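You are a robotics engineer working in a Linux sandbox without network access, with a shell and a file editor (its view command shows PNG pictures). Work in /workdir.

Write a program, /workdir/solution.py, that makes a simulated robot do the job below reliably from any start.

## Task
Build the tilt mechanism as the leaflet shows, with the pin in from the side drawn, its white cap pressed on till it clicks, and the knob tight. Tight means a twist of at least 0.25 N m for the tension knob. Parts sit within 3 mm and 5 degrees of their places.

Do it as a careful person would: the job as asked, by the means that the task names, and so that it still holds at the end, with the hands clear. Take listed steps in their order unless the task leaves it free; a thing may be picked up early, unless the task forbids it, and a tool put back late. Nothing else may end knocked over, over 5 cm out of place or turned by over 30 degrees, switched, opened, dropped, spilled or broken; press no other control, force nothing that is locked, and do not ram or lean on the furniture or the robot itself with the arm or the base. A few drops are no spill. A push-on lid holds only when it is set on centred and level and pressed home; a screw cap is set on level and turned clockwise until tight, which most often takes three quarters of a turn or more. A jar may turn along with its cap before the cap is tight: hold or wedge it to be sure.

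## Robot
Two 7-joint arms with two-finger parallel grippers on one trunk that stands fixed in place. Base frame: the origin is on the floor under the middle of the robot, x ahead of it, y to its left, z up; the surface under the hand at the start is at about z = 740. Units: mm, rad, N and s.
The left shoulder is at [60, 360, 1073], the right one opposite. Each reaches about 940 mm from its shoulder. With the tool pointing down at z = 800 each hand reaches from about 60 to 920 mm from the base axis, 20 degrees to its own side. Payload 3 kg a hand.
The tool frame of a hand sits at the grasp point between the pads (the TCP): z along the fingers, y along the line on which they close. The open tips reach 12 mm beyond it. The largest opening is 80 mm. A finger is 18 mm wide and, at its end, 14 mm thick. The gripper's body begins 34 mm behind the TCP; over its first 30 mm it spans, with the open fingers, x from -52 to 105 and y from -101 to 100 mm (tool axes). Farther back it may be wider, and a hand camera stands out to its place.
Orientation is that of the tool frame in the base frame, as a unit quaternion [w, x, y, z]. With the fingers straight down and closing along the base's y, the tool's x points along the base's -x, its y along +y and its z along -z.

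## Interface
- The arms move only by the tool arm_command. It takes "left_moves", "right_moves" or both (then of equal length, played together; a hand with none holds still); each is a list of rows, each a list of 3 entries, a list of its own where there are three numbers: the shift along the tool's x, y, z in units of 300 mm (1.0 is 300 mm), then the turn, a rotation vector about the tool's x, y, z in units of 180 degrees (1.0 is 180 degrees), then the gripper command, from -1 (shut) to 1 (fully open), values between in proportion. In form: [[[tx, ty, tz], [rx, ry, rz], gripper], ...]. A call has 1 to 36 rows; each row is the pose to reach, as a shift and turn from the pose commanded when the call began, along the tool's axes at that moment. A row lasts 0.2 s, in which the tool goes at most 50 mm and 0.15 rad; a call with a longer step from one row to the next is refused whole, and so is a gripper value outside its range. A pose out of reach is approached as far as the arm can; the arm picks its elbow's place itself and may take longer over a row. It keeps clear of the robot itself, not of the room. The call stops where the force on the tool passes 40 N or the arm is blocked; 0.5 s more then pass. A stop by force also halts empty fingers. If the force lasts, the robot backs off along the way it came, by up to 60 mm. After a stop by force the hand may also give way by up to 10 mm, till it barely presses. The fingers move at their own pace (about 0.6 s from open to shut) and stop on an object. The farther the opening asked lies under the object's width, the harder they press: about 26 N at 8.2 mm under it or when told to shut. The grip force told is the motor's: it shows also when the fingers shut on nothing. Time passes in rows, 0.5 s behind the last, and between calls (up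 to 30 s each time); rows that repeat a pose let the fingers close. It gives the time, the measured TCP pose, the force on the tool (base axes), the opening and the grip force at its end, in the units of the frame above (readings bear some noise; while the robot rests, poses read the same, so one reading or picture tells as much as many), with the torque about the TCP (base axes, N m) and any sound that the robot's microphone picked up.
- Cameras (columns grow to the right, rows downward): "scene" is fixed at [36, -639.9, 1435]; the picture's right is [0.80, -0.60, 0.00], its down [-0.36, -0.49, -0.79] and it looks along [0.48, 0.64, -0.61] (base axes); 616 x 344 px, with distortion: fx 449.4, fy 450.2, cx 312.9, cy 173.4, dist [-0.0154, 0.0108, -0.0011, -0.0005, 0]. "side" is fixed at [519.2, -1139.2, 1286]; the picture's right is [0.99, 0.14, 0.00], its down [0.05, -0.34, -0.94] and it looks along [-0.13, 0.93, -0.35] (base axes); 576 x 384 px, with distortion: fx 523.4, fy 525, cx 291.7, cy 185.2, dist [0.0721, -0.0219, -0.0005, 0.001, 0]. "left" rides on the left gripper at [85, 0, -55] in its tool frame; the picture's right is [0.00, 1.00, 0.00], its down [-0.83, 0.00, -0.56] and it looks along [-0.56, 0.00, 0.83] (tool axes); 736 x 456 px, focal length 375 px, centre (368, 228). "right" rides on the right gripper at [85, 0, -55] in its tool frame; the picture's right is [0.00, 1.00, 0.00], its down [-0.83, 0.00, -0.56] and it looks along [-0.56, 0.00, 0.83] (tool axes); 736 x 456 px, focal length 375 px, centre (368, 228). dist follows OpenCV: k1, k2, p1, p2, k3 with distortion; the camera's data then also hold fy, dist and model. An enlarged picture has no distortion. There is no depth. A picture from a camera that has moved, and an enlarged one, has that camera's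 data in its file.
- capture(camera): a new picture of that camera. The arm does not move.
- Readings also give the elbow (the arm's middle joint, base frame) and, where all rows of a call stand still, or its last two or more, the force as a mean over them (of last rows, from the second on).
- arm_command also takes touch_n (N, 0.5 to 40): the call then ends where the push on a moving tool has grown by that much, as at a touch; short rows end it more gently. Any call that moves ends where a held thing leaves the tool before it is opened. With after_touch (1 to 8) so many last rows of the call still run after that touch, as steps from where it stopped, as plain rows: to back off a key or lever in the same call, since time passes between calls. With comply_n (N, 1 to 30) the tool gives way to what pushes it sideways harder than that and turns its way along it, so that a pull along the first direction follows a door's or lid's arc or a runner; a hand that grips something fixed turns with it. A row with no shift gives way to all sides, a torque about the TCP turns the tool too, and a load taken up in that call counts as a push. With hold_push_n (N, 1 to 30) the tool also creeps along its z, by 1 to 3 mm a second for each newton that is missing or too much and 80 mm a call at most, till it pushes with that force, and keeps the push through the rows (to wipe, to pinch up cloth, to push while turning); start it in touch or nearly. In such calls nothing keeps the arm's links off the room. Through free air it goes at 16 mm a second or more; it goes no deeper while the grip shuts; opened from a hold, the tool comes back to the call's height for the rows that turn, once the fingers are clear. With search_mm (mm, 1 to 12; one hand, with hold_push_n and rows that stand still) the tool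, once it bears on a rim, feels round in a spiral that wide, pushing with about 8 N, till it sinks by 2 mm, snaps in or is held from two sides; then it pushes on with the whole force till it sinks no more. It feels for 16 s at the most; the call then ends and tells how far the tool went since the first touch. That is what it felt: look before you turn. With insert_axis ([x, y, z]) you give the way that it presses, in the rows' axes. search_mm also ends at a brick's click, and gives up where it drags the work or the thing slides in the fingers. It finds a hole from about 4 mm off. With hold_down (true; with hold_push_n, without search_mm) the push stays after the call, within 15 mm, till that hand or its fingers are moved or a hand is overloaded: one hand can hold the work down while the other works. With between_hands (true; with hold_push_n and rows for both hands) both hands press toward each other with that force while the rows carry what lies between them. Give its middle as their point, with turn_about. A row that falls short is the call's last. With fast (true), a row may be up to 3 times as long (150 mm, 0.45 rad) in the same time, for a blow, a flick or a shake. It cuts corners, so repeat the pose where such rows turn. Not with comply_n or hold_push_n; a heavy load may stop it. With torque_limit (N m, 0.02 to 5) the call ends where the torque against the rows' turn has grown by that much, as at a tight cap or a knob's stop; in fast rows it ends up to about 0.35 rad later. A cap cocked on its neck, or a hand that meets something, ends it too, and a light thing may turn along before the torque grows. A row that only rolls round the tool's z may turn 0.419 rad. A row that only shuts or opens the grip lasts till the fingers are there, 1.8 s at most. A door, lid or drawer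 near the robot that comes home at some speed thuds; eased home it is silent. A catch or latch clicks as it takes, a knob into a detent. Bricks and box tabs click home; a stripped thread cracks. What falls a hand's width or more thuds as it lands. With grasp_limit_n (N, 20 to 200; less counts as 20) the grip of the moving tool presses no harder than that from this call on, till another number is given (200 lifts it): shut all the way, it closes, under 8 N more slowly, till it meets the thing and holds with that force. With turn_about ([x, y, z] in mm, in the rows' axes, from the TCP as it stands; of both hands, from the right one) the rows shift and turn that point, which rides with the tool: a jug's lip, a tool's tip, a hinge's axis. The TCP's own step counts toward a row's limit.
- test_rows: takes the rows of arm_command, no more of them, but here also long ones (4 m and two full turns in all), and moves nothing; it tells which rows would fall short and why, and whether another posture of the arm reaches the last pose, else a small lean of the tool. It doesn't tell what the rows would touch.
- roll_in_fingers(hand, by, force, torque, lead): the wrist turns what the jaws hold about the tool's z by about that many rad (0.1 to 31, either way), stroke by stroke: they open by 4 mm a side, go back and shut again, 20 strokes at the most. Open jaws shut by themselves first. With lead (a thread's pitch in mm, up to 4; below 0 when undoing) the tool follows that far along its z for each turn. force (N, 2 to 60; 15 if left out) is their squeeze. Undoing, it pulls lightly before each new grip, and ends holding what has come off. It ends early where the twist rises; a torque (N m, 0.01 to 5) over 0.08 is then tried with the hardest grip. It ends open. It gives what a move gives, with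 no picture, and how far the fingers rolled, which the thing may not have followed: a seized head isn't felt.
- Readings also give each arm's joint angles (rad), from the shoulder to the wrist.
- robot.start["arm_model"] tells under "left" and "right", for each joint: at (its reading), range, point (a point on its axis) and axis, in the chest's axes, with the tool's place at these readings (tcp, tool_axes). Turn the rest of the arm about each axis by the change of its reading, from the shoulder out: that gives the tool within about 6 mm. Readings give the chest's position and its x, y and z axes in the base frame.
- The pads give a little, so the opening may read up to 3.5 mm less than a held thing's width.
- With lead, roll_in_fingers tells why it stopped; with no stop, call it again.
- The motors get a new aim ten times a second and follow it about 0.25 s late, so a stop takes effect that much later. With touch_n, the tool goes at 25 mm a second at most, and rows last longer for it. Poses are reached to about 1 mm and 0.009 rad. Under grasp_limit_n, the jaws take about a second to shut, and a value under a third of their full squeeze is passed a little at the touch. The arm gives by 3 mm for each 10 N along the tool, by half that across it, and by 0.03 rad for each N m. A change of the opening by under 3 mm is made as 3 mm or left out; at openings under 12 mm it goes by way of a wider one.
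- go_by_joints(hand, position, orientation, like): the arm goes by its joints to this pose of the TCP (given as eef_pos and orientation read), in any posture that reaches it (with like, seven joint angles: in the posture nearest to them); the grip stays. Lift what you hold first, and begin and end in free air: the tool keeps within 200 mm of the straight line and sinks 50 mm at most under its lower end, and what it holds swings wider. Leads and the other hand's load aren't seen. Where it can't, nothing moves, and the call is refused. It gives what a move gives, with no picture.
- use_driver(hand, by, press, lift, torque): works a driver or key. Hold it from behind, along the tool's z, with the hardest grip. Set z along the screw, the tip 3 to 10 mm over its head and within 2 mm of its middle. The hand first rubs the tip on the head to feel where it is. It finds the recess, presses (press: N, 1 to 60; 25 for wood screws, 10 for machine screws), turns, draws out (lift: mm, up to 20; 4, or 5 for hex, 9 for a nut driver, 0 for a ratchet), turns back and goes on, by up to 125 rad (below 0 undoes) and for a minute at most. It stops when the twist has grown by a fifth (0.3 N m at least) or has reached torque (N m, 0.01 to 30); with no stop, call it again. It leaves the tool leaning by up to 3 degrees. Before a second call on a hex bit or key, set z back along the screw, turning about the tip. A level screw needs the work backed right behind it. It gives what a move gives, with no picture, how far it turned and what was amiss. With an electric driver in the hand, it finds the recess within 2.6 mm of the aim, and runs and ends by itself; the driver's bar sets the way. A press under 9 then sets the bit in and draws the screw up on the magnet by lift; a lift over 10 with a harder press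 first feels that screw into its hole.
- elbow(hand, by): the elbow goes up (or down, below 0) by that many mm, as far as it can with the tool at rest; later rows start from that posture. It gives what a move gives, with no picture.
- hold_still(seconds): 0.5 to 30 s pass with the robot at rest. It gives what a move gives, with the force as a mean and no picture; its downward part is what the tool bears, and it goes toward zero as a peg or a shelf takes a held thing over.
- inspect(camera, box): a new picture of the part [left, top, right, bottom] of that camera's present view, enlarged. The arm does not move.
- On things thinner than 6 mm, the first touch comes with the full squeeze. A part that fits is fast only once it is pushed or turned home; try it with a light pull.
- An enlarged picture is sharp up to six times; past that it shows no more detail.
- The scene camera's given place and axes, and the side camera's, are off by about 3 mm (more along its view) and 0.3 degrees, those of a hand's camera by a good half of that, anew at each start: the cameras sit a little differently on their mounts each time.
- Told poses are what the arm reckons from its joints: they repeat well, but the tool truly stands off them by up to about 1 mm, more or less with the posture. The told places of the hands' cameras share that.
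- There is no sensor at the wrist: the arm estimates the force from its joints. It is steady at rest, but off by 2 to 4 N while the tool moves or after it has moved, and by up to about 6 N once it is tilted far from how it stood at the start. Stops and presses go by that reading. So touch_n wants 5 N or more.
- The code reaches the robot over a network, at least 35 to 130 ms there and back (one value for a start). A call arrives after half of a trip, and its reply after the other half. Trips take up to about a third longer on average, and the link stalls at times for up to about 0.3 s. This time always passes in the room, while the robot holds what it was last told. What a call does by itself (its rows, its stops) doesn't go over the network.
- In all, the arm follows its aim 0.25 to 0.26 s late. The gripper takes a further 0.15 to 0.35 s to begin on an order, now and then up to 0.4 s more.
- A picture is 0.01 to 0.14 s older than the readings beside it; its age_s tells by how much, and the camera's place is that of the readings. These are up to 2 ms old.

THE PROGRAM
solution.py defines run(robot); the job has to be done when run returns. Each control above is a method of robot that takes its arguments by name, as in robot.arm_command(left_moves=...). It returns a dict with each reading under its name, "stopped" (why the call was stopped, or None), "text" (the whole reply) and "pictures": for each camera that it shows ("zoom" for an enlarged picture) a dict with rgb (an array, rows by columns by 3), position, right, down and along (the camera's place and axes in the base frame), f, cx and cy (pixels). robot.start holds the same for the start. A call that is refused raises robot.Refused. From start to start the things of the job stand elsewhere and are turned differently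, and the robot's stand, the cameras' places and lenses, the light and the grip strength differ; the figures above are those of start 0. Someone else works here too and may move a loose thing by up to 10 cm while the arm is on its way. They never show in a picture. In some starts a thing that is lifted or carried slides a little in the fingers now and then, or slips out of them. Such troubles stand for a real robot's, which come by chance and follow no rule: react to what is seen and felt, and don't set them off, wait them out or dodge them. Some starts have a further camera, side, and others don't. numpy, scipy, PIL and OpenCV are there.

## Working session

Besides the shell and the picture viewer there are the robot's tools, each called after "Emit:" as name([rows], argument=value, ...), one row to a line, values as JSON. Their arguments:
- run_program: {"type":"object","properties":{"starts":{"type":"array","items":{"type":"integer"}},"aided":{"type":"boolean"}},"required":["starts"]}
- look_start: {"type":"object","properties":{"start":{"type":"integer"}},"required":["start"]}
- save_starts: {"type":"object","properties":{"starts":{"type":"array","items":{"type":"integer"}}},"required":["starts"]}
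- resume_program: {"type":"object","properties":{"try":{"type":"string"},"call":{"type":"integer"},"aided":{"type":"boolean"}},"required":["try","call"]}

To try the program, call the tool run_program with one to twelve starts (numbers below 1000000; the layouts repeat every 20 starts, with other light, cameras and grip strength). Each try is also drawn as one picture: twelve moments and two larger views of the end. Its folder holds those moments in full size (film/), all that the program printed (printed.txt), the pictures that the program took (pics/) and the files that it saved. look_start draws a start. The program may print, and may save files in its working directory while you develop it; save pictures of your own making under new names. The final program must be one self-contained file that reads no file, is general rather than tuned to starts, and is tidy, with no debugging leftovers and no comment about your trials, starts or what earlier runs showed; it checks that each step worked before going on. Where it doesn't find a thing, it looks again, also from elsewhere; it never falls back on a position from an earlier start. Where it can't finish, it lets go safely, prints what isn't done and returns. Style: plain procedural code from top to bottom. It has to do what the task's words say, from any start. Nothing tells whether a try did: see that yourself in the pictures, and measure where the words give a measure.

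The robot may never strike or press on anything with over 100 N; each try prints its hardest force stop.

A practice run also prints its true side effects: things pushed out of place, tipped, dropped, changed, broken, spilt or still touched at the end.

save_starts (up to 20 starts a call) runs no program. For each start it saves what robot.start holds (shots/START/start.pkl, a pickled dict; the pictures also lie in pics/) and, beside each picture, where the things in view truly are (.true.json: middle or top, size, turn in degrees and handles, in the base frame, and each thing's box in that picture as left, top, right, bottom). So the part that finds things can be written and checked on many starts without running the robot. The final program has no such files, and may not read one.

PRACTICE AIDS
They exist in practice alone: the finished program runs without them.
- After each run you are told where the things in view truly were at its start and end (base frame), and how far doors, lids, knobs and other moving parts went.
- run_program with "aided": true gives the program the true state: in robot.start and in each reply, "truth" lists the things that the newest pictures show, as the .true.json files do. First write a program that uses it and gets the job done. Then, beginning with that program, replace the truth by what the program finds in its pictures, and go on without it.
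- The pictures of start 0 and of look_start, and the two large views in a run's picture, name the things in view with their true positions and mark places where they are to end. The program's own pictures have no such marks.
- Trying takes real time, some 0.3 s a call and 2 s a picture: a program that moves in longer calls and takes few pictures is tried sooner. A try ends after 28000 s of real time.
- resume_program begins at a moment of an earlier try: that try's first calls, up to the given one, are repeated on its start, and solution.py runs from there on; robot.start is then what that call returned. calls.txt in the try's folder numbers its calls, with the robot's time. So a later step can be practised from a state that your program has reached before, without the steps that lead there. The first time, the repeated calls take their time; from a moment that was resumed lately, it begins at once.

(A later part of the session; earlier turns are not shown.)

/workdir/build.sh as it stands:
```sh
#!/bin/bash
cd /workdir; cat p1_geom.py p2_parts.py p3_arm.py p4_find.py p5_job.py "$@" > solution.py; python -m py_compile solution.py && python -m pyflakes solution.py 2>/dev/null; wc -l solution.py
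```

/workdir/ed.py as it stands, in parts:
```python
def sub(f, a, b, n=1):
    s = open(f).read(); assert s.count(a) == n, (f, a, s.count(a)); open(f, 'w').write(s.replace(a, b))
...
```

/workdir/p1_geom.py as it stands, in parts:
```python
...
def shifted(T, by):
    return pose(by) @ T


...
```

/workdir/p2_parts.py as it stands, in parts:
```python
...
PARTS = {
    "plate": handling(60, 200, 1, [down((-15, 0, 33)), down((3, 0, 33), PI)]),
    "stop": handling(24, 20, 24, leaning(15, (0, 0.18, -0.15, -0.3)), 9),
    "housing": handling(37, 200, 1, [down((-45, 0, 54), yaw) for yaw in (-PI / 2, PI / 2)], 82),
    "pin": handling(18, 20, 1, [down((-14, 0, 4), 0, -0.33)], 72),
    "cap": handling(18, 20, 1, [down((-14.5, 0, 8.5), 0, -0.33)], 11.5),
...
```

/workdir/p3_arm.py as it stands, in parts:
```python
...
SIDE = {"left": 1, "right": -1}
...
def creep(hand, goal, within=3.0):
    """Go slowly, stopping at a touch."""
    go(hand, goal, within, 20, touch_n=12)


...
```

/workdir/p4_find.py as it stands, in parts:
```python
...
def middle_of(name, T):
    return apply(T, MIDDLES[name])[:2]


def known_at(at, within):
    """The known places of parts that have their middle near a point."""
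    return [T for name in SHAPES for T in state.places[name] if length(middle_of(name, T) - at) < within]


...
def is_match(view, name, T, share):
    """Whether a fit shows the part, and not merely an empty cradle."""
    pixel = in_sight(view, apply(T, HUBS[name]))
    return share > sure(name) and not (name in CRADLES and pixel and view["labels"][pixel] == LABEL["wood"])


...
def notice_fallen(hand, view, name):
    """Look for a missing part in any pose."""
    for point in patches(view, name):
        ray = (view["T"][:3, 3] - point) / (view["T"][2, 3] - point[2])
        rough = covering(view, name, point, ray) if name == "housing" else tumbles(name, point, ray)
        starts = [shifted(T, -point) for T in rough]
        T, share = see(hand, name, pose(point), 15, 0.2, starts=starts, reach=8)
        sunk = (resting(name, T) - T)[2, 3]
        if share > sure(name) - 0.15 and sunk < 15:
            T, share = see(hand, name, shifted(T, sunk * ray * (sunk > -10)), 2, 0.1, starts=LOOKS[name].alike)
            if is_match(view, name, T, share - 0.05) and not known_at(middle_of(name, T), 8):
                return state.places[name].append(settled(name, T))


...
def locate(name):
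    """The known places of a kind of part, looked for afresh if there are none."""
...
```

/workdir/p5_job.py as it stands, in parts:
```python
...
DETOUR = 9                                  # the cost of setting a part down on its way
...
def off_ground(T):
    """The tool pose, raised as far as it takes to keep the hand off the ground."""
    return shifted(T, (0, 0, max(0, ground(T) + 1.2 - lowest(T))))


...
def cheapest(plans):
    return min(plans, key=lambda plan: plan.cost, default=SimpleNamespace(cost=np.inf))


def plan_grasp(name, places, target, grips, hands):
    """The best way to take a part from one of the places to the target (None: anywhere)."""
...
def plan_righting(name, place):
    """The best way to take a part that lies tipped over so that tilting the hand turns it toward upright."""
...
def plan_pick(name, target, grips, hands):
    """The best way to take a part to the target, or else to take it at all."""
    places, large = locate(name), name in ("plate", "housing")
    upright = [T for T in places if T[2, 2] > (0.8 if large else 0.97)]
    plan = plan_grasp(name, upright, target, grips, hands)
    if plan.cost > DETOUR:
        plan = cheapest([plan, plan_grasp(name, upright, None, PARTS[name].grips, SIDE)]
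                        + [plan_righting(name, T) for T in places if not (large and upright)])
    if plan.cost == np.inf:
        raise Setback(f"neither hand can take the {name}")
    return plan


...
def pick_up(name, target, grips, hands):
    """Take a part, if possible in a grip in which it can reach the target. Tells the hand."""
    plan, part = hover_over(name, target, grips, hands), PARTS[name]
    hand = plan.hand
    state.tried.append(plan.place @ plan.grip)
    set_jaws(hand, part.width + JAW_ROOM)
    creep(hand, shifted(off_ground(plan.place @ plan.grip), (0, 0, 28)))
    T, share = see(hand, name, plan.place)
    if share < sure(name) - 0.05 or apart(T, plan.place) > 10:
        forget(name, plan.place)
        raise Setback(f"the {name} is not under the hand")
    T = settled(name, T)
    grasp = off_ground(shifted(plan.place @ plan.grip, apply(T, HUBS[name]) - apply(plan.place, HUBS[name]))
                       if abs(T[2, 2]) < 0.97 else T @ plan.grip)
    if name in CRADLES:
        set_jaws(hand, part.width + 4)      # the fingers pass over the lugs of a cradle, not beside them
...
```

```bash
cd /workdir && sed -n 331,640p p5_job.py; cat debug.py inject.py lg.sh lg2.sh mkresume.sh
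```

```text
    return short_of(state.held[hand].name, seat, by) @ inv(state.held[hand].pose)


def line_up(hand, seat):
    """Bring the held part in line with its seat, a little before it meets anything. Tells the seat as it is aimed at."""
    held = state.held[hand]
    folds, back = PARTS[held.name].folds, PARTS[held.name].entry + 12
    to_go, aside = still_to_go(held.name, seat, tool(hand) @ held.pose)
    if aside < 6 and -3 < to_go < back - 3:
        go(hand, shifted(tool(hand), (short_of(held.name, seat, back) - short_of(held.name, seat, to_go))[:3, 3]), 6, 10)
    cost, k = easiest(hand, held.name, [tool_short_of(hand, seat @ fold, 0) for fold in folds], obstacles())
    seat, held.ready = seat @ folds[k], cost < np.inf
    if not held.ready:
        raise Setback(f"the {hand} hand can't bring the {held.name} to its place")
    if apart(tool(hand), tool_short_of(hand, seat, back)) > 25:
        approach(hand, tool_short_of(hand, seat, back))
    for _ in range(3):
        check_plate(hand)
        held.ready = check_grip(hand) and (np.abs(six(held.pose @ inv(held.taken))) < (7, 7, 7, 0.2, 0.2, 0.2)).all()
        if not held.ready:
            raise Setback(f"the {held.name} has shifted in the fingers")
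        if apart(tool(hand), tool_short_of(hand, seat, back)) < 10:
            break
        creep(hand, at_height(tool_short_of(hand, seat, back), tool(hand)[2, 3]), 6)
        creep(hand, tool_short_of(hand, seat, back))
    return seat


def lower_onto(hand, seat):
    """Lower the held part over its peg or the bolt, down to its seat."""
    name = state.held[hand].name
    part = PARTS[name]
    for nudge in NUDGES:
        aim = pose((*nudge, 0)) @ line_up(hand, seat)
        creep(hand, tool_short_of(hand, aim, part.entry + 3), 0.8)
        for push in (8, 16):
            move({hand: tool_short_of(hand, aim, part.drop - 1.5)}, 10, touch_n=push)
            if held_short(hand, aim) < part.drop + 2:
                return
            if held_short(hand, aim) > part.entry - 4:
                break
    raise Setback(f"the {name} does not go on")


def check_seated(hand, name, seat, last):
    """Look whether a part that left the fingers at pose last is in its seat; if it isn't, it counts as loose again."""
    seat = seat @ flat(0, 0, 0, yaw_of(inv(plate() @ seat) @ last) * (len(PARTS[name].folds) > 1))
    state.built.append((name, seat))
    check_plate(hand)
    T, share = see(hand, name, plate() @ seat, tilt=0.03)
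    if share < sure(name):
        on_the_way = [inv(plate() @ seat) @ short_of(name, seat, by) for by in np.arange(0, PARTS[name].entry + 6, 6)]
        T, share = max((T, share), see(hand, name, plate() @ seat, 3, 0.1, starts=on_the_way, reach=6), key=lambda m: m[1])
    off = six(inv(plate() @ seat) @ T)
    if share < sure(name) - 0.1 or length(off[:3]) > 3 or length(off[3:5]) > 0.08:
        state.built.pop()
        state.places[name] += [settled(name, T)] * (share > sure(name))
        raise Setback(f"the {name} is not in its seat")


def is_built(name, seat):
    """Whether a part is in its seat already; one that slipped out of the fingers there may have gone into it."""
    locate("plate")
    hand, last = state.slipped.pop(name, (None, None))
    if hand and still_to_go(name, seat, last)[1] < 15:
        check_seated(hand, name, seat, last)
    return any(kind == name and length((T - seat)[:2, 3]) < 10 for kind, T in state.built)


def stack(name, seat):
    """Fetch a part that goes on from above, and seat it."""
    if not is_built(name, seat):
        hand = fetch(name, short_of(name, seat, PARTS[name].drop))
        lower_onto(hand, seat)
        check_seated(hand, name, seat, let_go(hand))


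def slide_in(hand, seat, stages, enough):
    """Push the held pin or cap toward its seat in stages, looking after each whether the plate gave way instead,
    till it has no more than enough to go; then open the jaws. Tells where it was left."""
    held = state.held[hand]
    for sideways, up in NUDGES:
        aim = line_up(hand, seat) @ pose((0, sideways, up))
        outside = tool(hand)
        creep(hand, tool_short_of(hand, aim, PARTS[held.name].entry + 3.5), 0.8)
        try:
            for stage in stages:
                move({hand: tool_short_of(hand, aim, stage)}, 10, touch_n=9)
                check_plate(hand)
                if held_short(hand, aim) > stage + 3:
                    break
            if held_short(hand, aim) < enough:
                return let_go(hand)
        finally:
            if hand in state.held:
                go(hand, outside, 6, 10)
    raise Setback(f"the {held.name} does not slide to its place")


def fingertips_at(name, gap):
    """The tool pose with the shut fingertips this far behind the seated pin's head or the cap.
    The hands lean apart, so that both wrists have room."""
    lean = down((0, 0, 0), 0, -0.55 if name == "pin" else -0.33)
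    return short_of(name, SEATS[name], gap - BOUNDS[name][0, 0]) @ lean @ pose((8.6, 0, -9.5))


def bring_fingertips(hand, name):
    """Set the shut fingertips against the pin's head or the cap."""
    set_jaws(hand, 0, 20)
    if apart(tool(hand), fingertips_at(name, 0)) > 25:
        travel(hand, fingertips_at(name, 14))
        check_plate(hand)
        creep(hand, fingertips_at(name, 14))
        check_plate(hand)
    move({hand: fingertips_at(name, 0.3)}, 10, touch_n=8)


def insert_pin():
    """Push the pin from the left through cheeks and housing."""
    seat = SEATS["pin"]
    if not is_built("pin", seat):
        hand = fetch("pin", plate() @ seat, hands=["left"])
        last = slide_in(hand, seat, (PARTS["pin"].entry - 13, 30, 6, -0.5), 9)
        if still_to_go("pin", seat, last)[0] > 1.5:
            bring_fingertips(hand, "pin")
            go(hand, shifted(fingertips_at("pin", 5), (0, 0, 50)), 6, 20)
        check_seated(hand, "pin", seat, last)


def fit_cap():
    """Slide the cap on the pin's tip, and press head and cap together between the fingertips till it clicks."""
    seat = SEATS["cap"]
    if not is_built("cap", seat):
        line_up(fetch("cap", plate() @ seat, hands=["right"]), seat)
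        bring_fingertips("left", "pin")
        state.clicked = False
        slide_in("right", seat, (0,), PARTS["cap"].entry - 6)
        state.built.append(("cap", seat))
    bring_fingertips("left", "pin")
    bring_fingertips("right", "cap")
    inward = {hand: -SIDE[hand] * plate()[:3, 1] for hand in SIDE}
    for _ in range(14):
        squeeze = np.mean([-inward[hand] @ state.reading[hand + "_force"] for hand in SIDE])
        if state.clicked or abs(squeeze) > 33:
            break
        call("arm_command", **{hand + "_moves": [row(hand, pose(0.8 * inward[hand] @ tool(hand)[:3, :3]))] * 2
                               for hand in SIDE})
    move({hand: shifted(tool(hand), -15 * inward[hand]) for hand in SIDE}, 10)
    state.jaws.update(left=40, right=40)
    move({hand: shifted(tool(hand), (0, 0, 50)) for hand in SIDE}, 20)
    check_plate("right")
    T, share = see("right", "cap", plate() @ seat, tilt=0.03)
    if not state.clicked or share > sure("cap") and still_to_go("cap", seat, T)[0] > 2.5:
        state.clicked, state.slipped["cap"] = False, ("right", plate() @ state.built.pop()[1])
        raise Setback("the cap has not clicked home")


def straddle_knob(hand):
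    """Put the open fingers on two opposite flats of the knob, in the middle of the wrist's range.
    Tells how far the knob has to go down its thread."""
    set_jaws(hand, 68)
    if length((tool(hand) - plate() @ SEATS["knob"])[:2, 3]) > 12:
        approach(hand, plate() @ SEATS["knob"] @ down((0, 0, 60)))
    check_plate(hand)
    last = plate() @ state.built[-1][1]
    knob, share = see(hand, "knob", last, 2, 0.02, starts=LOOKS["knob"].alike, reach=5)
    if share < sure("knob") - 0.1:
        state.built.pop()
        state.slipped["knob"] = hand, last
        raise Setback("the knob is not seen on the bolt")
    state.built[-1] = "knob", inv(plate()) @ knob
    grasps = [level(knob) @ fold @ PARTS["knob"].grips[0] for fold in PARTS["knob"].folds]
    grasp = min(grasps, key=lambda T: abs(wrist_turn(hand, T)[1] - 0.5))
    creep(hand, grasp, 1.2)
    return (knob - plate())[2, 3] - KNOB_HOME_Z


def roll(hand, by):
    stopped = call("roll_in_fingers", hand=hand, by=by, force=20, torque=0.35, lead=THREAD_PITCH)["stopped"]
    state.jaws[hand] = min(80, opening(hand))
    state.built[-1] = "knob", inv(plate()) @ level(tool(hand) @ inv(PARTS["knob"].grips[0]))
    return stopped


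def twist(hand, samples):
    return np.mean([call("hold_still", seconds=0.5)[hand + "_torque"][2] for _ in range(samples)])


def fit_knob():
    """Set the knob on the bolt, run it down, and turn it, bearing down to keep the plate still, till it is tight."""
    if not is_built("knob", SEATS["knob"]):
        hand = state.turning_hand = fetch("knob", plate() @ SEATS["knob"], PARTS["knob"].grips[:1])
        lower_onto(hand, SEATS["knob"])
        state.built.append(("knob", inv(plate()) @ tool(hand) @ state.held.pop(hand).pose))
        roll(hand, 2 * PI)
    hand = state.turning_hand
    for _ in range(8):
        to_turn = straddle_knob(hand) / THREAD_PITCH * 2 * PI
        if roll(hand, float(np.clip(to_turn + 3, 3, 16))) and to_turn < 14:
            break
    for _ in range(6):
        if straddle_knob(hand) > 2:
            raise Setback("the knob has not run down the bolt")
        unloaded = twist(hand, 4)
        set_jaws(hand, PARTS["knob"].width + 4)
        set_jaws(hand, 0, 20)
        set_jaws(hand, 0)
        for _ in range(9):
            call("arm_command", hold_push_n=22,
                 **{hand + "_moves": [row(hand, flat(0, 0, 0, a)) for a in (0, 0, 0.05, 0.1, 0.15, 0.15)]})
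            if twist(hand, 4) - unloaded > 0.45 and twist(hand, 12) - unloaded > 0.55:
                set_jaws(hand, 68)
                return rise(hand, OVER_ALL + 56)
    raise Setback("the knob does not get tight")


# ---------------------------------------------------------------- the job

def clear_hands():
    """After a setback, lift both hands off the work, and open those that are empty."""
    for hand in SIDE:
        try:
            if hand not in state.held and opening(hand) > 3:
                set_jaws(hand, max(opening(hand) + 4, state.jaws[hand]))
            rise(hand, clear_height(hand, tool(hand), obstacles()))
            if hand not in state.held:
                set_jaws(hand, 80)
        except Setback as why:
            print(why)


def attempt(what, step, *arguments):
    """Do a step, again after each setback. Tells whether it worked."""
    for _ in range(8):
        try:
            step(*arguments)
            return True
        except Setback as why:
            print(f"{what}: {why}")
            clear_hands()
    return False


def leave():
    """Put down what is still held, and take the hands away."""
    for hand in list(state.held):
        put_aside(hand)
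    for hand in SIDE:
        if state.places["mat"]:
            rest(hand)


def begin(robot):
    vars(state).update(
        robot=robot, reading=robot.start, jaws={hand: 80.0 for hand in SIDE}, clicked=False, turning_hand="right",
        cameras={hand: SimpleNamespace(share=-1) for hand in SIDE}, grey={}, white=np.zeros(CELLS), mat_score=0,
        places={name: [] for name in LOOKS}, cradles={}, leaflet=np.zeros((0, 3)), held={}, slipped={}, built=[],
        tried=[])
    state.aim = {hand: tool(hand) for hand in SIDE}
    for hand in SIDE:
        calibrate(hand)


STEPS = [("finding the parts", survey, 3),
         ("placing the plate", place_plate),
         ("the first rubber stop", stack, "stop", SEATS["stops"][0]),
         ("the second rubber stop", stack, "stop", SEATS["stops"][1]),
         ("the housing", stack, "housing", SEATS["housing"]),
         ("the pin", insert_pin),
         ("the cap", fit_cap),
         ("the cup", stack, "cup", SEATS["cup"]),
         ("the spring", stack, "spring", SEATS["spring"]),
         ("the cover", stack, "cover", SEATS["cover"]),
         ("the knob", fit_knob)]


def run(robot):
    begin(robot)
    steps = list(STEPS)
    while steps and attempt(*steps[0]):
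        steps.pop(0)
    attempt("leaving", leave)
    print("Not done: " + ", ".join(step[0] for step in steps) if steps else "The tilt mechanism is built.")


# ================= development only
_fit, _call, _see, _attempt, _plan, _count = fit, call, see, attempt, plan_pick, [0, 0]
np.set_printoptions(precision=2, suppress=True, linewidth=200)
_log = open("log.txt", "w", buffering=1)
_last = {}


def log(*a):
    print(*a, file=_log)


def fit(views, shape, guess, slack, others=(), reach=4.0):
    T, share, n = _fit(views, shape, guess, slack, others, reach)
    _last.setdefault("fits", []).append((round(float(share), 2), n))
    _last.update(view=views[0], others=others)
    return T, share, n


def see(hand, name, guess, *a, **k):
    _last["fits"] = []
    T, share = _see(hand, name, guess, *a, **k)
    _count[0] += 1
    rel = six(inv(plate()) @ T) * (1, 1, 1, 57.3, 57.3, 57.3) if state.places["plate"] and name != "plate" and length((T - plate())[:2, 3]) < 130 else ""
    log(f"   see {_count[0]:03d} {hand[0]} {name} {share:.2f}", " ".join("%.2f/%d" % f for f in sorted(_last["fits"])[::-1][:3]) if len(_last["fits"]) > 1 else "", "up %s" % T[2, :3] if T[2, 2] < 0.99 else "", "at", T[:3, 3], "yaw %.1f" % np.degrees(yaw_of(T)),
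        "moved", six(inv(guess) @ T) * (1, 1, 1, 57.3, 57.3, 57.3), rel)
    view = _last["view"]
    im = (255 * (view["soft"] / 255) ** 0.7).astype(np.uint8).copy()
    for u, v in project(view, apply(T, visible_edges(view, shape_of(hand, name), T, _last["others"])[:, :3])):
        cv2.circle(im, (int(u * 8), int(v * 8)), 8, (255, 0, 255), -1, cv2.LINE_AA, 3)
    im = im[::-1, ::-1, ::-1].copy()
    cv2.putText(im, f"{_count[0]:03d} {name} {share:.2f}", (5, 20), 0, 0.7, (0, 255, 255), 2)
    cv2.imwrite(f"fit_{_count[0]:03d}.jpg", im)
    return T, share


def call(control, **arguments):
    _count[1] += 1
    r = _call(control, **arguments)
    if control not in ("capture", "inspect", "test_rows"):
        extra = [l for l in r["text"].split("\n") if not l.startswith(("left_", "right_", "chest", "time_s", "truth", "left joints", "right joints"))]
        for h in [h for h in SIDE if h + "_moves" in arguments or arguments.get("hand") == h or control == "hold_still" and h == getattr(state, "turning_hand", "")]:
            T = tool(h)
            log(f"      [{_count[1]} t={r['time_s']:.0f}] {h[0]} {len(arguments[h + '_moves']) if h + '_moves' in arguments else control}", T[:3, 3].round(1), "yaw %.0f" % np.degrees(np.arctan2(-T[0, 1], T[1, 1])), "F", np.array(r[h + "_force"]),
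                "Mz", r[h + "_torque"][2], "o", r[h + "_opening"], "g", r[h + "_finger_force"], "q", np.array(r[h + "_joint angles"])[[0, 1, 2, 6]], "Ey", round(r[h + "_elbow"][1]),
                {k: v for k, v in arguments.items() if not k.endswith("moves") and k not in ("position", "orientation", "like", "seconds", "hand")} or "", " | ".join(extra)[:300])
    return r


def plan_pick(name, *a):
    p = _plan(name, *a)
    G = p.place @ p.grip
    log("  plan", name, p.hand, "ready" if p.ready else "RELAY", "cost %.2f" % p.cost, p.place[:3, 3], "up", p.place[2, :3], "gap %.1f" % clearance(G, hand_boxes(PARTS[name].width, PARTS[name].width + JAW_ROOM), obstacles(but=p.place)), "tilt %.2f" % np.arcsin(G[2, 0]), "last", p.last_tilt)
    return p


def attempt(what, step, *arguments):
    import pickle
    log("=====", what, "after call", _count[1])
    pickle.dump({k: v for k, v in vars(state).items() if k != "robot"}, open(f"state_{_count[1]}.pkl", "wb"))

    def logged(*a):
        try:
            step(*a)
        except Setback as why:
            log("!!!!! SETBACK", why)
            raise
    return _attempt(what, logged, *arguments)


# ================= development only: practice drops.  /workdir/inject.txt: one line per run, "name:phase[:share] ... [stop=N]"
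import fcntl, inspect
with open("/workdir/inject.txt", "r+") as _f:
    fcntl.flock(_f, fcntl.LOCK_EX)
    _lines = _f.read().strip().split("\n")
    _f.seek(0); _f.truncate(); _f.write("\n".join(_lines[1:]) + "\n")
_todo = [w.split(":") for w in _lines[0].split() if ":" in w]
print("INJECT", _lines[0])
for w in _lines[0].split():
    if w.startswith("stop="):
        STEPS[:] = STEPS[:int(w[5:])]
    if w == "noturn":
        def straddle_knob(hand):
            raise SystemExit
_follow = follow


def follow(ways, **options):
    names = [f.function for f in inspect.stack()[1:6]]
    phase = ("lift" if "rise" in names else "mid" if names[0] == "travel" else
             "hover" if "creep" in names else "low" if names[0] == "move" and names[1] in ("lower_onto", "slide_in") else "")
    for hand, poses in ways.items():
        job = next((j for j in _todo if hand in state.held and j[0] == state.held[hand].name and j[1] == phase), None)
        if job and "clear_hands" not in names:
            _todo.remove(job)
            log("##### INJECT", job)
            k = max(1, int(len(poses) * float((job + [0.5])[2])))
            held = state.held.pop(hand)
            if k > 1:
                _follow({hand: poses[:k - 1]}, **options)
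            if len(job) > 3:
                back = tool(hand)
                move({hand: shifted(back @ pose(turn=(0, -float(job[3]), 0)), (0, 0, 25))})
                set_jaws(hand, opening(hand) + 20)
                move({hand: shifted(tool(hand), (0, 0, 40))})
                move({hand: shifted(back, (0, 0, 60))})
            else:
                state.jaws[hand] = min(80, opening(hand) + 8)
                _follow({hand: (poses[k - 1:] + poses[-1:] * 3)[:3]}, **options)
            state.slipped[held.name] = hand, tool(hand) @ held.pose
            raise Setback(f"the {held.name} was dropped for practice")
    return _follow(ways, **options)
#!/bin/bash
# lg.sh RUN [from-pattern] [n] : short log
f=$(ls -d /workdir/runs/$1*)/log.txt
awk -v p="${2:-=====}" 'index($0,p){s=1} s' $f | sed -e 's/  */ /g; s/\[ /[/g; s/np.float64//; s/{.grasp_limit_n.: \([0-9]*\)}/G\1/; s/{.touch_n.: \([0-9]*\)}/T\1/; s/the force on the tool changed by as much as was asked.*/TOUCH/; s/ q \[[^]]*\] Ey [-0-9]*//; s/ Mz [-0-9.]*//' | cut -c1-${W:-170} | head -${3:-100}
#!/bin/bash
# lg2.sh RUN pattern n : plans, setbacks, stops and sees only
W=400 ./lg.sh "$1" "$2" 2000 | sed -e 's/ | stops so far.*//; s/ stops so far.*//; s/ moved \[[^]]*\]//; s/last \([-0-9]*\.[0-9][0-9]\)[0-9]*/last \1/; s/; the commanded.*//' | grep -E "^(=====|#####|!!!!!| plan)|stopped|out of reach|heard|${X:-^ see}" | cut -c1-${W:-170} | head -${3:-60}
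#!/bin/bash
# usage: mkresume.sh RUNDIR CALL FIRST_STEP [LAST_STEP]  -> builds a solution.py for resume_program
cd /workdir
cat > resume.py <<F


def begin(robot):
    import pickle
    vars(state).update(pickle.load(open("/workdir/runs/$1/state_$2.pkl", "rb")), robot=robot)
    state.reading = {**state.reading, **robot.start}
    _count[1] = $2
    STEPS[:] = STEPS[$3:${4:-None}]
F
./build.sh debug.py resume.py
```

```bash
cd /workdir && cat ed.py && python - <<'E'
from ed import *
sub('p4_find.py', '''            if is_match(view, name, T, share - 0.05) and not known_at(middle_of(name, T), 8):''',
'''            doubt = 0.2 if name == "housing" else 0.05
            if is_match(view, name, T, share - doubt) and not known_at(middle_of(name, T), 8):''', 1)
sub('p5_job.py', '''    places, large = locate(name), name in ("plate", "housing")
    upright = [T for T in places if T[2, 2] > (0.8 if large else 0.97)]
    plan = plan_grasp(name, upright, target, grips, hands)
    if plan.cost > DETOUR:
        plan = cheapest([plan, plan_grasp(name, upright, None, PARTS[name].grips, SIDE)]
                        + [plan_righting(name, T) for T in places if not (large and upright)])
''', '''    places, large = locate(name), name in ("plate", "housing")
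    upright = [T for T in places if T[2, 2] > (0.8 if large else 0.97)]
    plan = plan_grasp(name, upright, target, grips, hands)
    if plan.cost > DETOUR:
        tipped = [T for T in places if not large or name == "housing" and T[2, 2] < 0.97]
        plan = cheapest([plan, plan_grasp(name, upright, None, PARTS[name].grips, SIDE)]
                        + [plan_righting(name, T) for T in tipped])
''', 1)
sub('p5_job.py', '''    creep(hand, shifted(off_ground(plan.place @ plan.grip), (0, 0, 28)))
''', '''    grasp = off_ground(plan.place @ plan.grip)
    creep(hand, shifted(grasp, 28 * ((0, 0, 1) - grasp[2, 1] * grasp[:3, 1])))
''', 1)
E
./build.sh debug.py; ls runs | tail -12
```

```text
def sub(f, a, b, n=1):
    s = open(f).read(); assert s.count(a) == n, (f, a, s.count(a)); open(f, 'w').write(s.replace(a, b))
def redef(f, name, text):
    """replace a top-level def by text (empty: delete)"""
    import re
    s = open(f).read(); m = re.search(rf'^def {name}\(.*?(?=\n\n\n|\Z)', s, re.S | re.M); assert m, name
    end = m.end() + (3 if not text and s[m.end():m.end()+3] == '\n\n\n' else 0)
    out = s[:m.start()] + text.strip('\n') + s[end:]
    open(f, 'w').write(out if out.endswith('\n') else out + '\n')
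1616 solution.py
026_start121
026_start123
026_start128
027_start200
027_start202
027_start206
028_start41
028_start43
028_start46
029_start44
029_start45
029_start49
```

Emit:
run_program(starts=[301,303,304,305,307,308,309,310,311,312])

```text
start 301: the program ran to its end; ended at 533 s after 335 calls; force stops 0; side effects: none; picture: runs/030_start301/film.png
truly, at the start (base frame, mm): seat plate middle [518.0, 115.0, 791.0], turned 14.0 degrees; rubber stop middle [432.0, 471.0, 745.0], turned -79.0 degrees; rubber stop middle [460.0, 373.0, 745.0], turned -99.0 degrees; rocker housing middle [688.0, 368.0, 770.0], turned 28.0 degrees; pivot pin middle [545.0, 402.0, 770.0], turned 0.0 degrees; spring cup middle [529.0, -71.0, 745.0], turned -143.0 degrees; tilt spring middle [402.0, -84.0, 760.0], turned 25.0 degrees; spring cover middle [540.0, -257.0, 753.0], turned 57.0 degrees; pin cap middle [457.0, -90.0, 769.0], turned 180.0 degrees; tension knob middle [631.0, -118.0, 754.0], turned -170.0 degrees
truly, at the end (base frame, mm): seat plate middle [591.0, 91.0, 791.0], turned -90.0 degrees; rubber stop middle [670.0, 90.0, 752.0], turned -48.0 degrees; rubber stop middle [525.0, 92.0, 752.0], turned -146.0 degrees; rocker housing middle [597.0, 90.0, 787.0], turned -91.0 degrees; pivot pin middle [591.0, 92.0, 770.0], turned 0.0 degrees; spring cup middle [640.0, 90.0, 790.0], turned -114.0 degrees; tilt spring middle [641.0, 91.0, 808.0], turned 72.0 degrees; spring cover middle [641.0, 91.0, 817.0], turned 72.0 degrees; pin cap middle [591.0, 51.0, 770.0], turned 180.0 degrees; tension knob middle [641.0, 91.0, 845.0], turned -12.0 degrees
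The tilt mechanism is built.

start 303: the program ran to its end; ended at 648 s after 432 calls; force stops 0; side effects: none; picture: runs/030_start303/film.png
truly, at the start (base frame, mm): seat plate middle [585.0, 72.0, 791.0], turned -1.0 degrees; rubber stop middle [474.0, 86.0, 745.0], turned -68.0 degrees; rubber stop middle [499.0, 255.0, 745.0], turned 161.0 degrees; rocker housing middle [713.0, 359.0, 770.0], turned -150.0 degrees; pivot pin middle [595.0, 352.0, 770.0], turned 0.0 degrees; spring cup middle [594.0, -132.0, 745.0], turned -74.0 degrees; tilt spring middle [688.0, -101.0, 760.0], turned 147.0 degrees; spring cover middle [718.0, -166.0, 753.0], turned 88.0 degrees; pin cap middle [507.0, -140.0, 769.0], turned 180.0 degrees; tension knob middle [585.0, -239.0, 754.0], turned 11.0 degrees; leaflet middle [932.0, -4.0, 873.0], turned -85.0 degrees
truly, at the end (base frame, mm): seat plate middle [635.0, 48.0, 791.0], turned -98.0 degrees; rubber stop middle [570.0, 58.0, 752.0], turned -75.0 degrees; rubber stop middle [713.0, 37.0, 752.0], turned -144.0 degrees; rocker housing middle [641.0, 47.0, 787.0], turned -99.0 degrees; pivot pin middle [635.0, 49.0, 770.0], turned -8.0 degrees; spring cup middle [685.0, 41.0, 790.0], turned -68.0 degrees; tilt spring middle [685.0, 40.0, 808.0], turned 141.0 degrees; spring cover middle [685.0, 40.0, 817.0], turned 94.0 degrees; pin cap middle [629.0, 9.0, 770.0], turned 172.0 degrees; tension knob middle [684.0, 41.0, 844.0], turned 108.0 degrees
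The tilt mechanism is built.

start 304: the program ran to its end; ended at 649 s after 443 calls; force stops 1, the hardest at 40 N; side effects: none; picture: runs/030_start304/film.png
truly, at the start (base frame, mm): seat plate middle [545.0, 152.0, 791.0], turned -54.0 degrees; rubber stop middle [552.0, 304.0, 745.0], turned 141.0 degrees; rubber stop middle [467.0, 323.0, 745.0], turned -180.0 degrees; rocker housing middle [724.0, 412.0, 770.0], turned -38.0 degrees; pivot pin middle [595.0, 452.0, 770.0], turned 0.0 degrees; spring cup middle [699.0, -73.0, 745.0], turned -109.0 degrees; tilt spring middle [595.0, -104.0, 760.0], turned 123.0 degrees; spring cover middle [723.0, -178.0, 753.0], turned 172.0 degrees; pin cap middle [507.0, -40.0, 769.0], turned 180.0 degrees; tension knob middle [548.0, -256.0, 754.0], turned -159.0 degrees
truly, at the end (base frame, mm): seat plate middle [590.0, 107.0, 791.0], turned -93.0 degrees; rubber stop middle [669.0, 102.0, 752.0], turned -164.0 degrees; rubber stop middle [524.0, 111.0, 752.0], turned 147.0 degrees; rocker housing middle [596.0, 107.0, 787.0], turned -94.0 degrees; pivot pin middle [590.0, 108.0, 770.0], turned -3.0 degrees; spring cup middle [640.0, 103.0, 790.0], turned -99.0 degrees; tilt spring middle [640.0, 103.0, 808.0], turned 135.0 degrees; spring cover middle [640.0, 105.0, 817.0], turned -178.0 degrees; pin cap middle [588.0, 67.0, 770.0], turned 177.0 degrees; tension knob middle [640.0, 104.0, 844.0], turned -60.0 degrees
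The tilt mechanism is built.

start 305: the program ran to its end; ended at 630 s after 419 calls; force stops 0; side effects: none; picture: runs/030_start305/film.png
truly, at the start (base frame, mm): seat plate middle [658.0, 39.0, 791.0], turned 98.0 degrees; rubber stop middle [436.0, 306.0, 745.0], turned 129.0 degrees; rubber stop middle [466.0, 449.0, 745.0], turned 84.0 degrees; rocker housing middle [724.0, 258.0, 770.0], turned -138.0 degrees; pivot pin middle [595.0, 352.0, 770.0], turned 0.0 degrees; spring cup middle [466.0, -83.0, 745.0], turned 25.0 degrees; tilt spring middle [459.0, 20.0, 760.0], turned -5.0 degrees; spring cover middle [762.0, -245.0, 753.0], turned 45.0 degrees; pin cap middle [507.0, -140.0, 769.0], turned 180.0 degrees; tension knob middle [670.0, -152.0, 754.0], turned 172.0 degrees
truly, at the end (base frame, mm): seat plate middle [635.0, 47.0, 791.0], turned -94.0 degrees; rubber stop middle [713.0, 41.0, 752.0], turned -175.0 degrees; rubber stop middle [569.0, 52.0, 752.0], turned 34.0 degrees; rocker housing middle [641.0, 47.0, 787.0], turned -94.0 degrees; pivot pin middle [635.0, 48.0, 770.0], turned -4.0 degrees; spring cup middle [684.0, 43.0, 790.0], turned 35.0 degrees; tilt spring middle [685.0, 44.0, 808.0], turned 20.0 degrees; spring cover middle [685.0, 43.0, 817.0], turned 55.0 degrees; pin cap middle [632.0, 7.0, 770.0], turned 176.0 degrees; tension knob middle [685.0, 43.0, 844.0], turned -118.0 degrees
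The tilt mechanism is built.

start 307: the program ran to its end; ended at 765 s after 503 calls; force stops 2, the hardest at 40 N; side effects: none; picture: runs/030_start307/film.png
truly, at the start (base frame, mm): seat plate middle [707.0, 149.0, 791.0], turned 74.0 degrees; rubber stop middle [705.0, 441.0, 745.0], turned -51.0 degrees; rubber stop middle [487.0, 123.0, 745.0], turned -116.0 degrees; rocker housing middle [543.0, 406.0, 770.0], turned 32.0 degrees; pivot pin middle [645.0, 452.0, 770.0], turned 0.0 degrees; spring cup middle [630.0, -291.0, 745.0], turned -117.0 degrees; tilt spring middle [568.0, -118.0, 760.0], turned -108.0 degrees; spring cover middle [774.0, -60.0, 753.0], turned -67.0 degrees; pin cap middle [557.0, -40.0, 769.0], turned 180.0 degrees; tension knob middle [677.0, -128.0, 754.0], turned 69.0 degrees
truly, at the end (base frame, mm): seat plate middle [639.0, 122.0, 791.0], turned -119.0 degrees; rubber stop middle [582.0, 154.0, 752.0], turned -124.0 degrees; rubber stop middle [709.0, 84.0, 752.0], turned -131.0 degrees; rocker housing middle [645.0, 119.0, 787.0], turned -119.0 degrees; pivot pin middle [640.0, 123.0, 770.0], turned -28.0 degrees; spring cup middle [683.0, 97.0, 790.0], turned -143.0 degrees; tilt spring middle [683.0, 98.0, 808.0], turned -33.0 degrees; spring cover middle [683.0, 98.0, 817.0], turned -112.0 degrees; pin cap middle [620.0, 87.0, 770.0], turned 152.0 degrees; tension knob middle [683.0, 98.0, 844.0], turned 140.0 degrees
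the spring: the spring has shifted in the fingers
The tilt mechanism is built.

start 308: the program ran to its end; ended at 673 s after 459 calls; force stops 0; side effects: none; picture: runs/030_start308/film.png
truly, at the start (base frame, mm): seat plate middle [615.0, -64.0, 791.0], turned -91.0 degrees; rubber stop middle [656.0, 132.0, 745.0], turned 69.0 degrees; rubber stop middle [502.0, 380.0, 745.0], turned 138.0 degrees; rocker housing middle [665.0, 266.0, 770.0], turned -9.0 degrees; pivot pin middle [595.0, 302.0, 770.0], turned 0.0 degrees; spring cup middle [448.0, -138.0, 745.0], turned -108.0 degrees; tilt spring middle [590.0, -326.0, 760.0], turned 7.0 degrees; spring cover middle [877.0, -309.0, 753.0], turned -106.0 degrees; pin cap middle [507.0, -190.0, 769.0], turned 180.0 degrees; tension knob middle [645.0, -205.0, 754.0], turned -85.0 degrees
truly, at the end (base frame, mm): seat plate middle [641.0, -6.0, 791.0], turned -95.0 degrees; rubber stop middle [575.0, 0.0, 752.0], turned 50.0 degrees; rubber stop middle [719.0, -12.0, 752.0], turned -166.0 degrees; rocker housing middle [648.0, -6.0, 787.0], turned -95.0 degrees; pivot pin middle [641.0, -5.0, 770.0], turned -4.0 degrees; spring cup middle [691.0, -10.0, 790.0], turned -128.0 degrees; tilt spring middle [692.0, -9.0, 808.0], turned 28.0 degrees; spring cover middle [692.0, -9.0, 817.0], turned -67.0 degrees; pin cap middle [638.0, -45.0, 770.0], turned 176.0 degrees; tension knob middle [691.0, -10.0, 844.0], turned -3.0 degrees
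The tilt mechanism is built.

start 309: the program ran to its end; ended at 826 s after 601 calls; force stops 1, the hardest at 40 N; side effects: none; picture: runs/030_start309/film.png
truly, at the start (base frame, mm): seat plate middle [592.0, 93.0, 791.0], turned 30.0 degrees; rubber stop middle [471.0, 365.0, 745.0], turned -12.0 degrees; rubber stop middle [417.0, 161.0, 745.0], turned 127.0 degrees; rocker housing middle [591.0, 300.0, 770.0], turned -90.0 degrees; pivot pin middle [544.0, 402.0, 770.0], turned 0.0 degrees; spring cup middle [669.0, -88.0, 745.0], turned 128.0 degrees; tilt spring middle [524.0, -196.0, 760.0], turned 26.0 degrees; spring cover middle [409.0, -13.0, 753.0], turned -124.0 degrees; pin cap middle [457.0, -90.0, 769.0], turned 180.0 degrees; tension knob middle [638.0, -225.0, 754.0], turned 118.0 degrees; leaflet middle [871.0, -21.0, 873.0], turned -83.0 degrees
truly, at the end (base frame, mm): seat plate middle [592.0, 92.0, 791.0], turned -91.0 degrees; rubber stop middle [526.0, 94.0, 752.0], turned -73.0 degrees; rubber stop middle [671.0, 89.0, 752.0], turned -161.0 degrees; rocker housing middle [598.0, 92.0, 787.0], turned -92.0 degrees; pivot pin middle [592.0, 93.0, 770.0], turned -1.0 degrees; spring cup middle [643.0, 90.0, 790.0], turned 126.0 degrees; tilt spring middle [642.0, 90.0, 808.0], turned 31.0 degrees; spring cover middle [643.0, 90.0, 817.0], turned -127.0 degrees; pin cap middle [591.0, 52.0, 770.0], turned 179.0 degrees; tension knob middle [642.0, 90.0, 844.0], turned -172.0 degrees
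the knob: the right hand was stopped: stopped in row 3 (right hand): the force on the tool changed by as much as was asked; the commanded pose now lies on the row's line, as far along as the tool got
The tilt mechanism is built.

start 310: the program ran to its end; ended at 634 s after 424 calls; force stops 0; side effects: none; picture: runs/030_start310/film.png
truly, at the start (base frame, mm): seat plate middle [699.0, 135.0, 791.0], turned -86.0 degrees; rubber stop middle [508.0, 139.0, 745.0], turned 29.0 degrees; rubber stop middle [469.0, 202.0, 745.0], turned 114.0 degrees; rocker housing middle [784.0, 432.0, 770.0], turned -9.0 degrees; pivot pin middle [645.0, 452.0, 770.0], turned 0.0 degrees; spring cup middle [729.0, -21.0, 745.0], turned -72.0 degrees; tilt spring middle [498.0, 27.0, 760.0], turned -93.0 degrees; spring cover middle [693.0, -192.0, 753.0], turned -31.0 degrees; pin cap middle [557.0, -40.0, 769.0], turned 180.0 degrees; tension knob middle [663.0, 290.0, 754.0], turned -156.0 degrees
truly, at the end (base frame, mm): seat plate middle [646.0, 96.0, 791.0], turned -94.0 degrees; rubber stop middle [579.0, 101.0, 752.0], turned -21.0 degrees; rubber stop middle [724.0, 90.0, 752.0], turned -175.0 degrees; rocker housing middle [652.0, 96.0, 787.0], turned -94.0 degrees; pivot pin middle [645.0, 97.0, 770.0], turned -4.0 degrees; spring cup middle [695.0, 93.0, 790.0], turned -62.0 degrees; tilt spring middle [696.0, 93.0, 808.0], turned -83.0 degrees; spring cover middle [695.0, 93.0, 817.0], turned -21.0 degrees; pin cap middle [643.0, 56.0, 770.0], turned 176.0 degrees; tension knob middle [696.0, 93.0, 844.0], turned -54.0 degrees
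The tilt mechanism is built.

start 311: the program ran to its end; ended at 742 s after 499 calls; force stops 0; side effects: none; picture: runs/030_start311/film.png
truly, at the start (base frame, mm): seat plate middle [470.0, 71.0, 791.0], turned 173.0 degrees; rubber stop middle [392.0, 242.0, 745.0], turned -30.0 degrees; rubber stop middle [580.0, 250.0, 745.0], turned 60.0 degrees; rocker housing middle [522.0, 332.0, 770.0], turned 179.0 degrees; pivot pin middle [445.0, 352.0, 770.0], turned 0.0 degrees; spring cup middle [491.0, -358.0, 745.0], turned -104.0 degrees; tilt spring middle [662.0, -323.0, 760.0], turned -157.0 degrees; spring cover middle [330.0, -59.0, 753.0], turned 133.0 degrees; pin cap middle [357.0, -140.0, 769.0], turned 180.0 degrees; tension knob middle [484.0, -206.0, 754.0], turned -140.0 degrees; leaflet middle [739.0, 57.0, 873.0], turned -89.0 degrees; masking tape middle [825.0, -390.0, 752.0], turned -90.0 degrees
truly, at the end (base frame, mm): seat plate middle [491.0, 39.0, 791.0], turned -93.0 degrees; rubber stop middle [570.0, 35.0, 752.0], turned 54.0 degrees; rubber stop middle [425.0, 42.0, 752.0], turned 163.0 degrees; rocker housing middle [497.0, 39.0, 787.0], turned -93.0 degrees; pivot pin middle [491.0, 40.0, 770.0], turned -3.0 degrees; spring cup middle [541.0, 36.0, 790.0], turned -63.0 degrees; tilt spring middle [541.0, 36.0, 808.0], turned -113.0 degrees; spring cover middle [541.0, 37.0, 817.0], turned 129.0 degrees; pin cap middle [489.0, 0.0, 770.0], turned 177.0 degrees; tension knob middle [541.0, 37.0, 844.0], turned -61.0 degrees; masking tape middle [825.0, -390.0, 752.0], turned -90.0 degrees; folding rule middle [845.0, 460.0, 757.0], turned -80.0 degrees
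the first rubber stop: the stop has shifted in the fingers
the stop has slipped out of the fingers
the second rubber stop: the stop has slipped out of the fingers
the knob: the knob has slipped out of the fingers
The tilt mechanism is built.

start 312: the program ran to its end; ended at 695 s after 451 calls; force stops 0; side effects: none; picture: runs/030_start312/film.png
truly, at the start (base frame, mm): seat plate middle [697.0, 101.0, 791.0], turned 1.0 degrees; rubber stop middle [473.0, 401.0, 745.0], turned 23.0 degrees; rubber stop middle [437.0, 8.0, 745.0], turned 161.0 degrees; rocker housing middle [493.0, 275.0, 770.0], turned -66.0 degrees; pivot pin middle [595.0, 402.0, 770.0], turned 0.0 degrees; spring cup middle [651.0, -348.0, 745.0], turned -85.0 degrees; tilt spring middle [432.0, -102.0, 760.0], turned 161.0 degrees; spring cover middle [746.0, -125.0, 753.0], turned -99.0 degrees; pin cap middle [507.0, -90.0, 769.0], turned 180.0 degrees; tension knob middle [545.0, -179.0, 754.0], turned 3.0 degrees
truly, at the end (base frame, mm): seat plate middle [611.0, 72.0, 791.0], turned -90.0 degrees; rubber stop middle [690.0, 72.0, 752.0], turned -107.0 degrees; rocker housing middle [616.0, 73.0, 787.0], turned -91.0 degrees; pivot pin middle [611.0, 73.0, 770.0], turned 0.0 degrees; spring cup middle [661.0, 72.0, 790.0], turned -56.0 degrees; tilt spring middle [661.0, 72.0, 808.0], turned 160.0 degrees; spring cover middle [662.0, 72.0, 817.0], turned -87.0 degrees; pin cap middle [611.0, 33.0, 770.0], turned 180.0 degrees; tension knob middle [661.0, 72.0, 844.0], turned 71.0 degrees
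the cover: the cover is not under the hand
The tilt mechanism is built.
```

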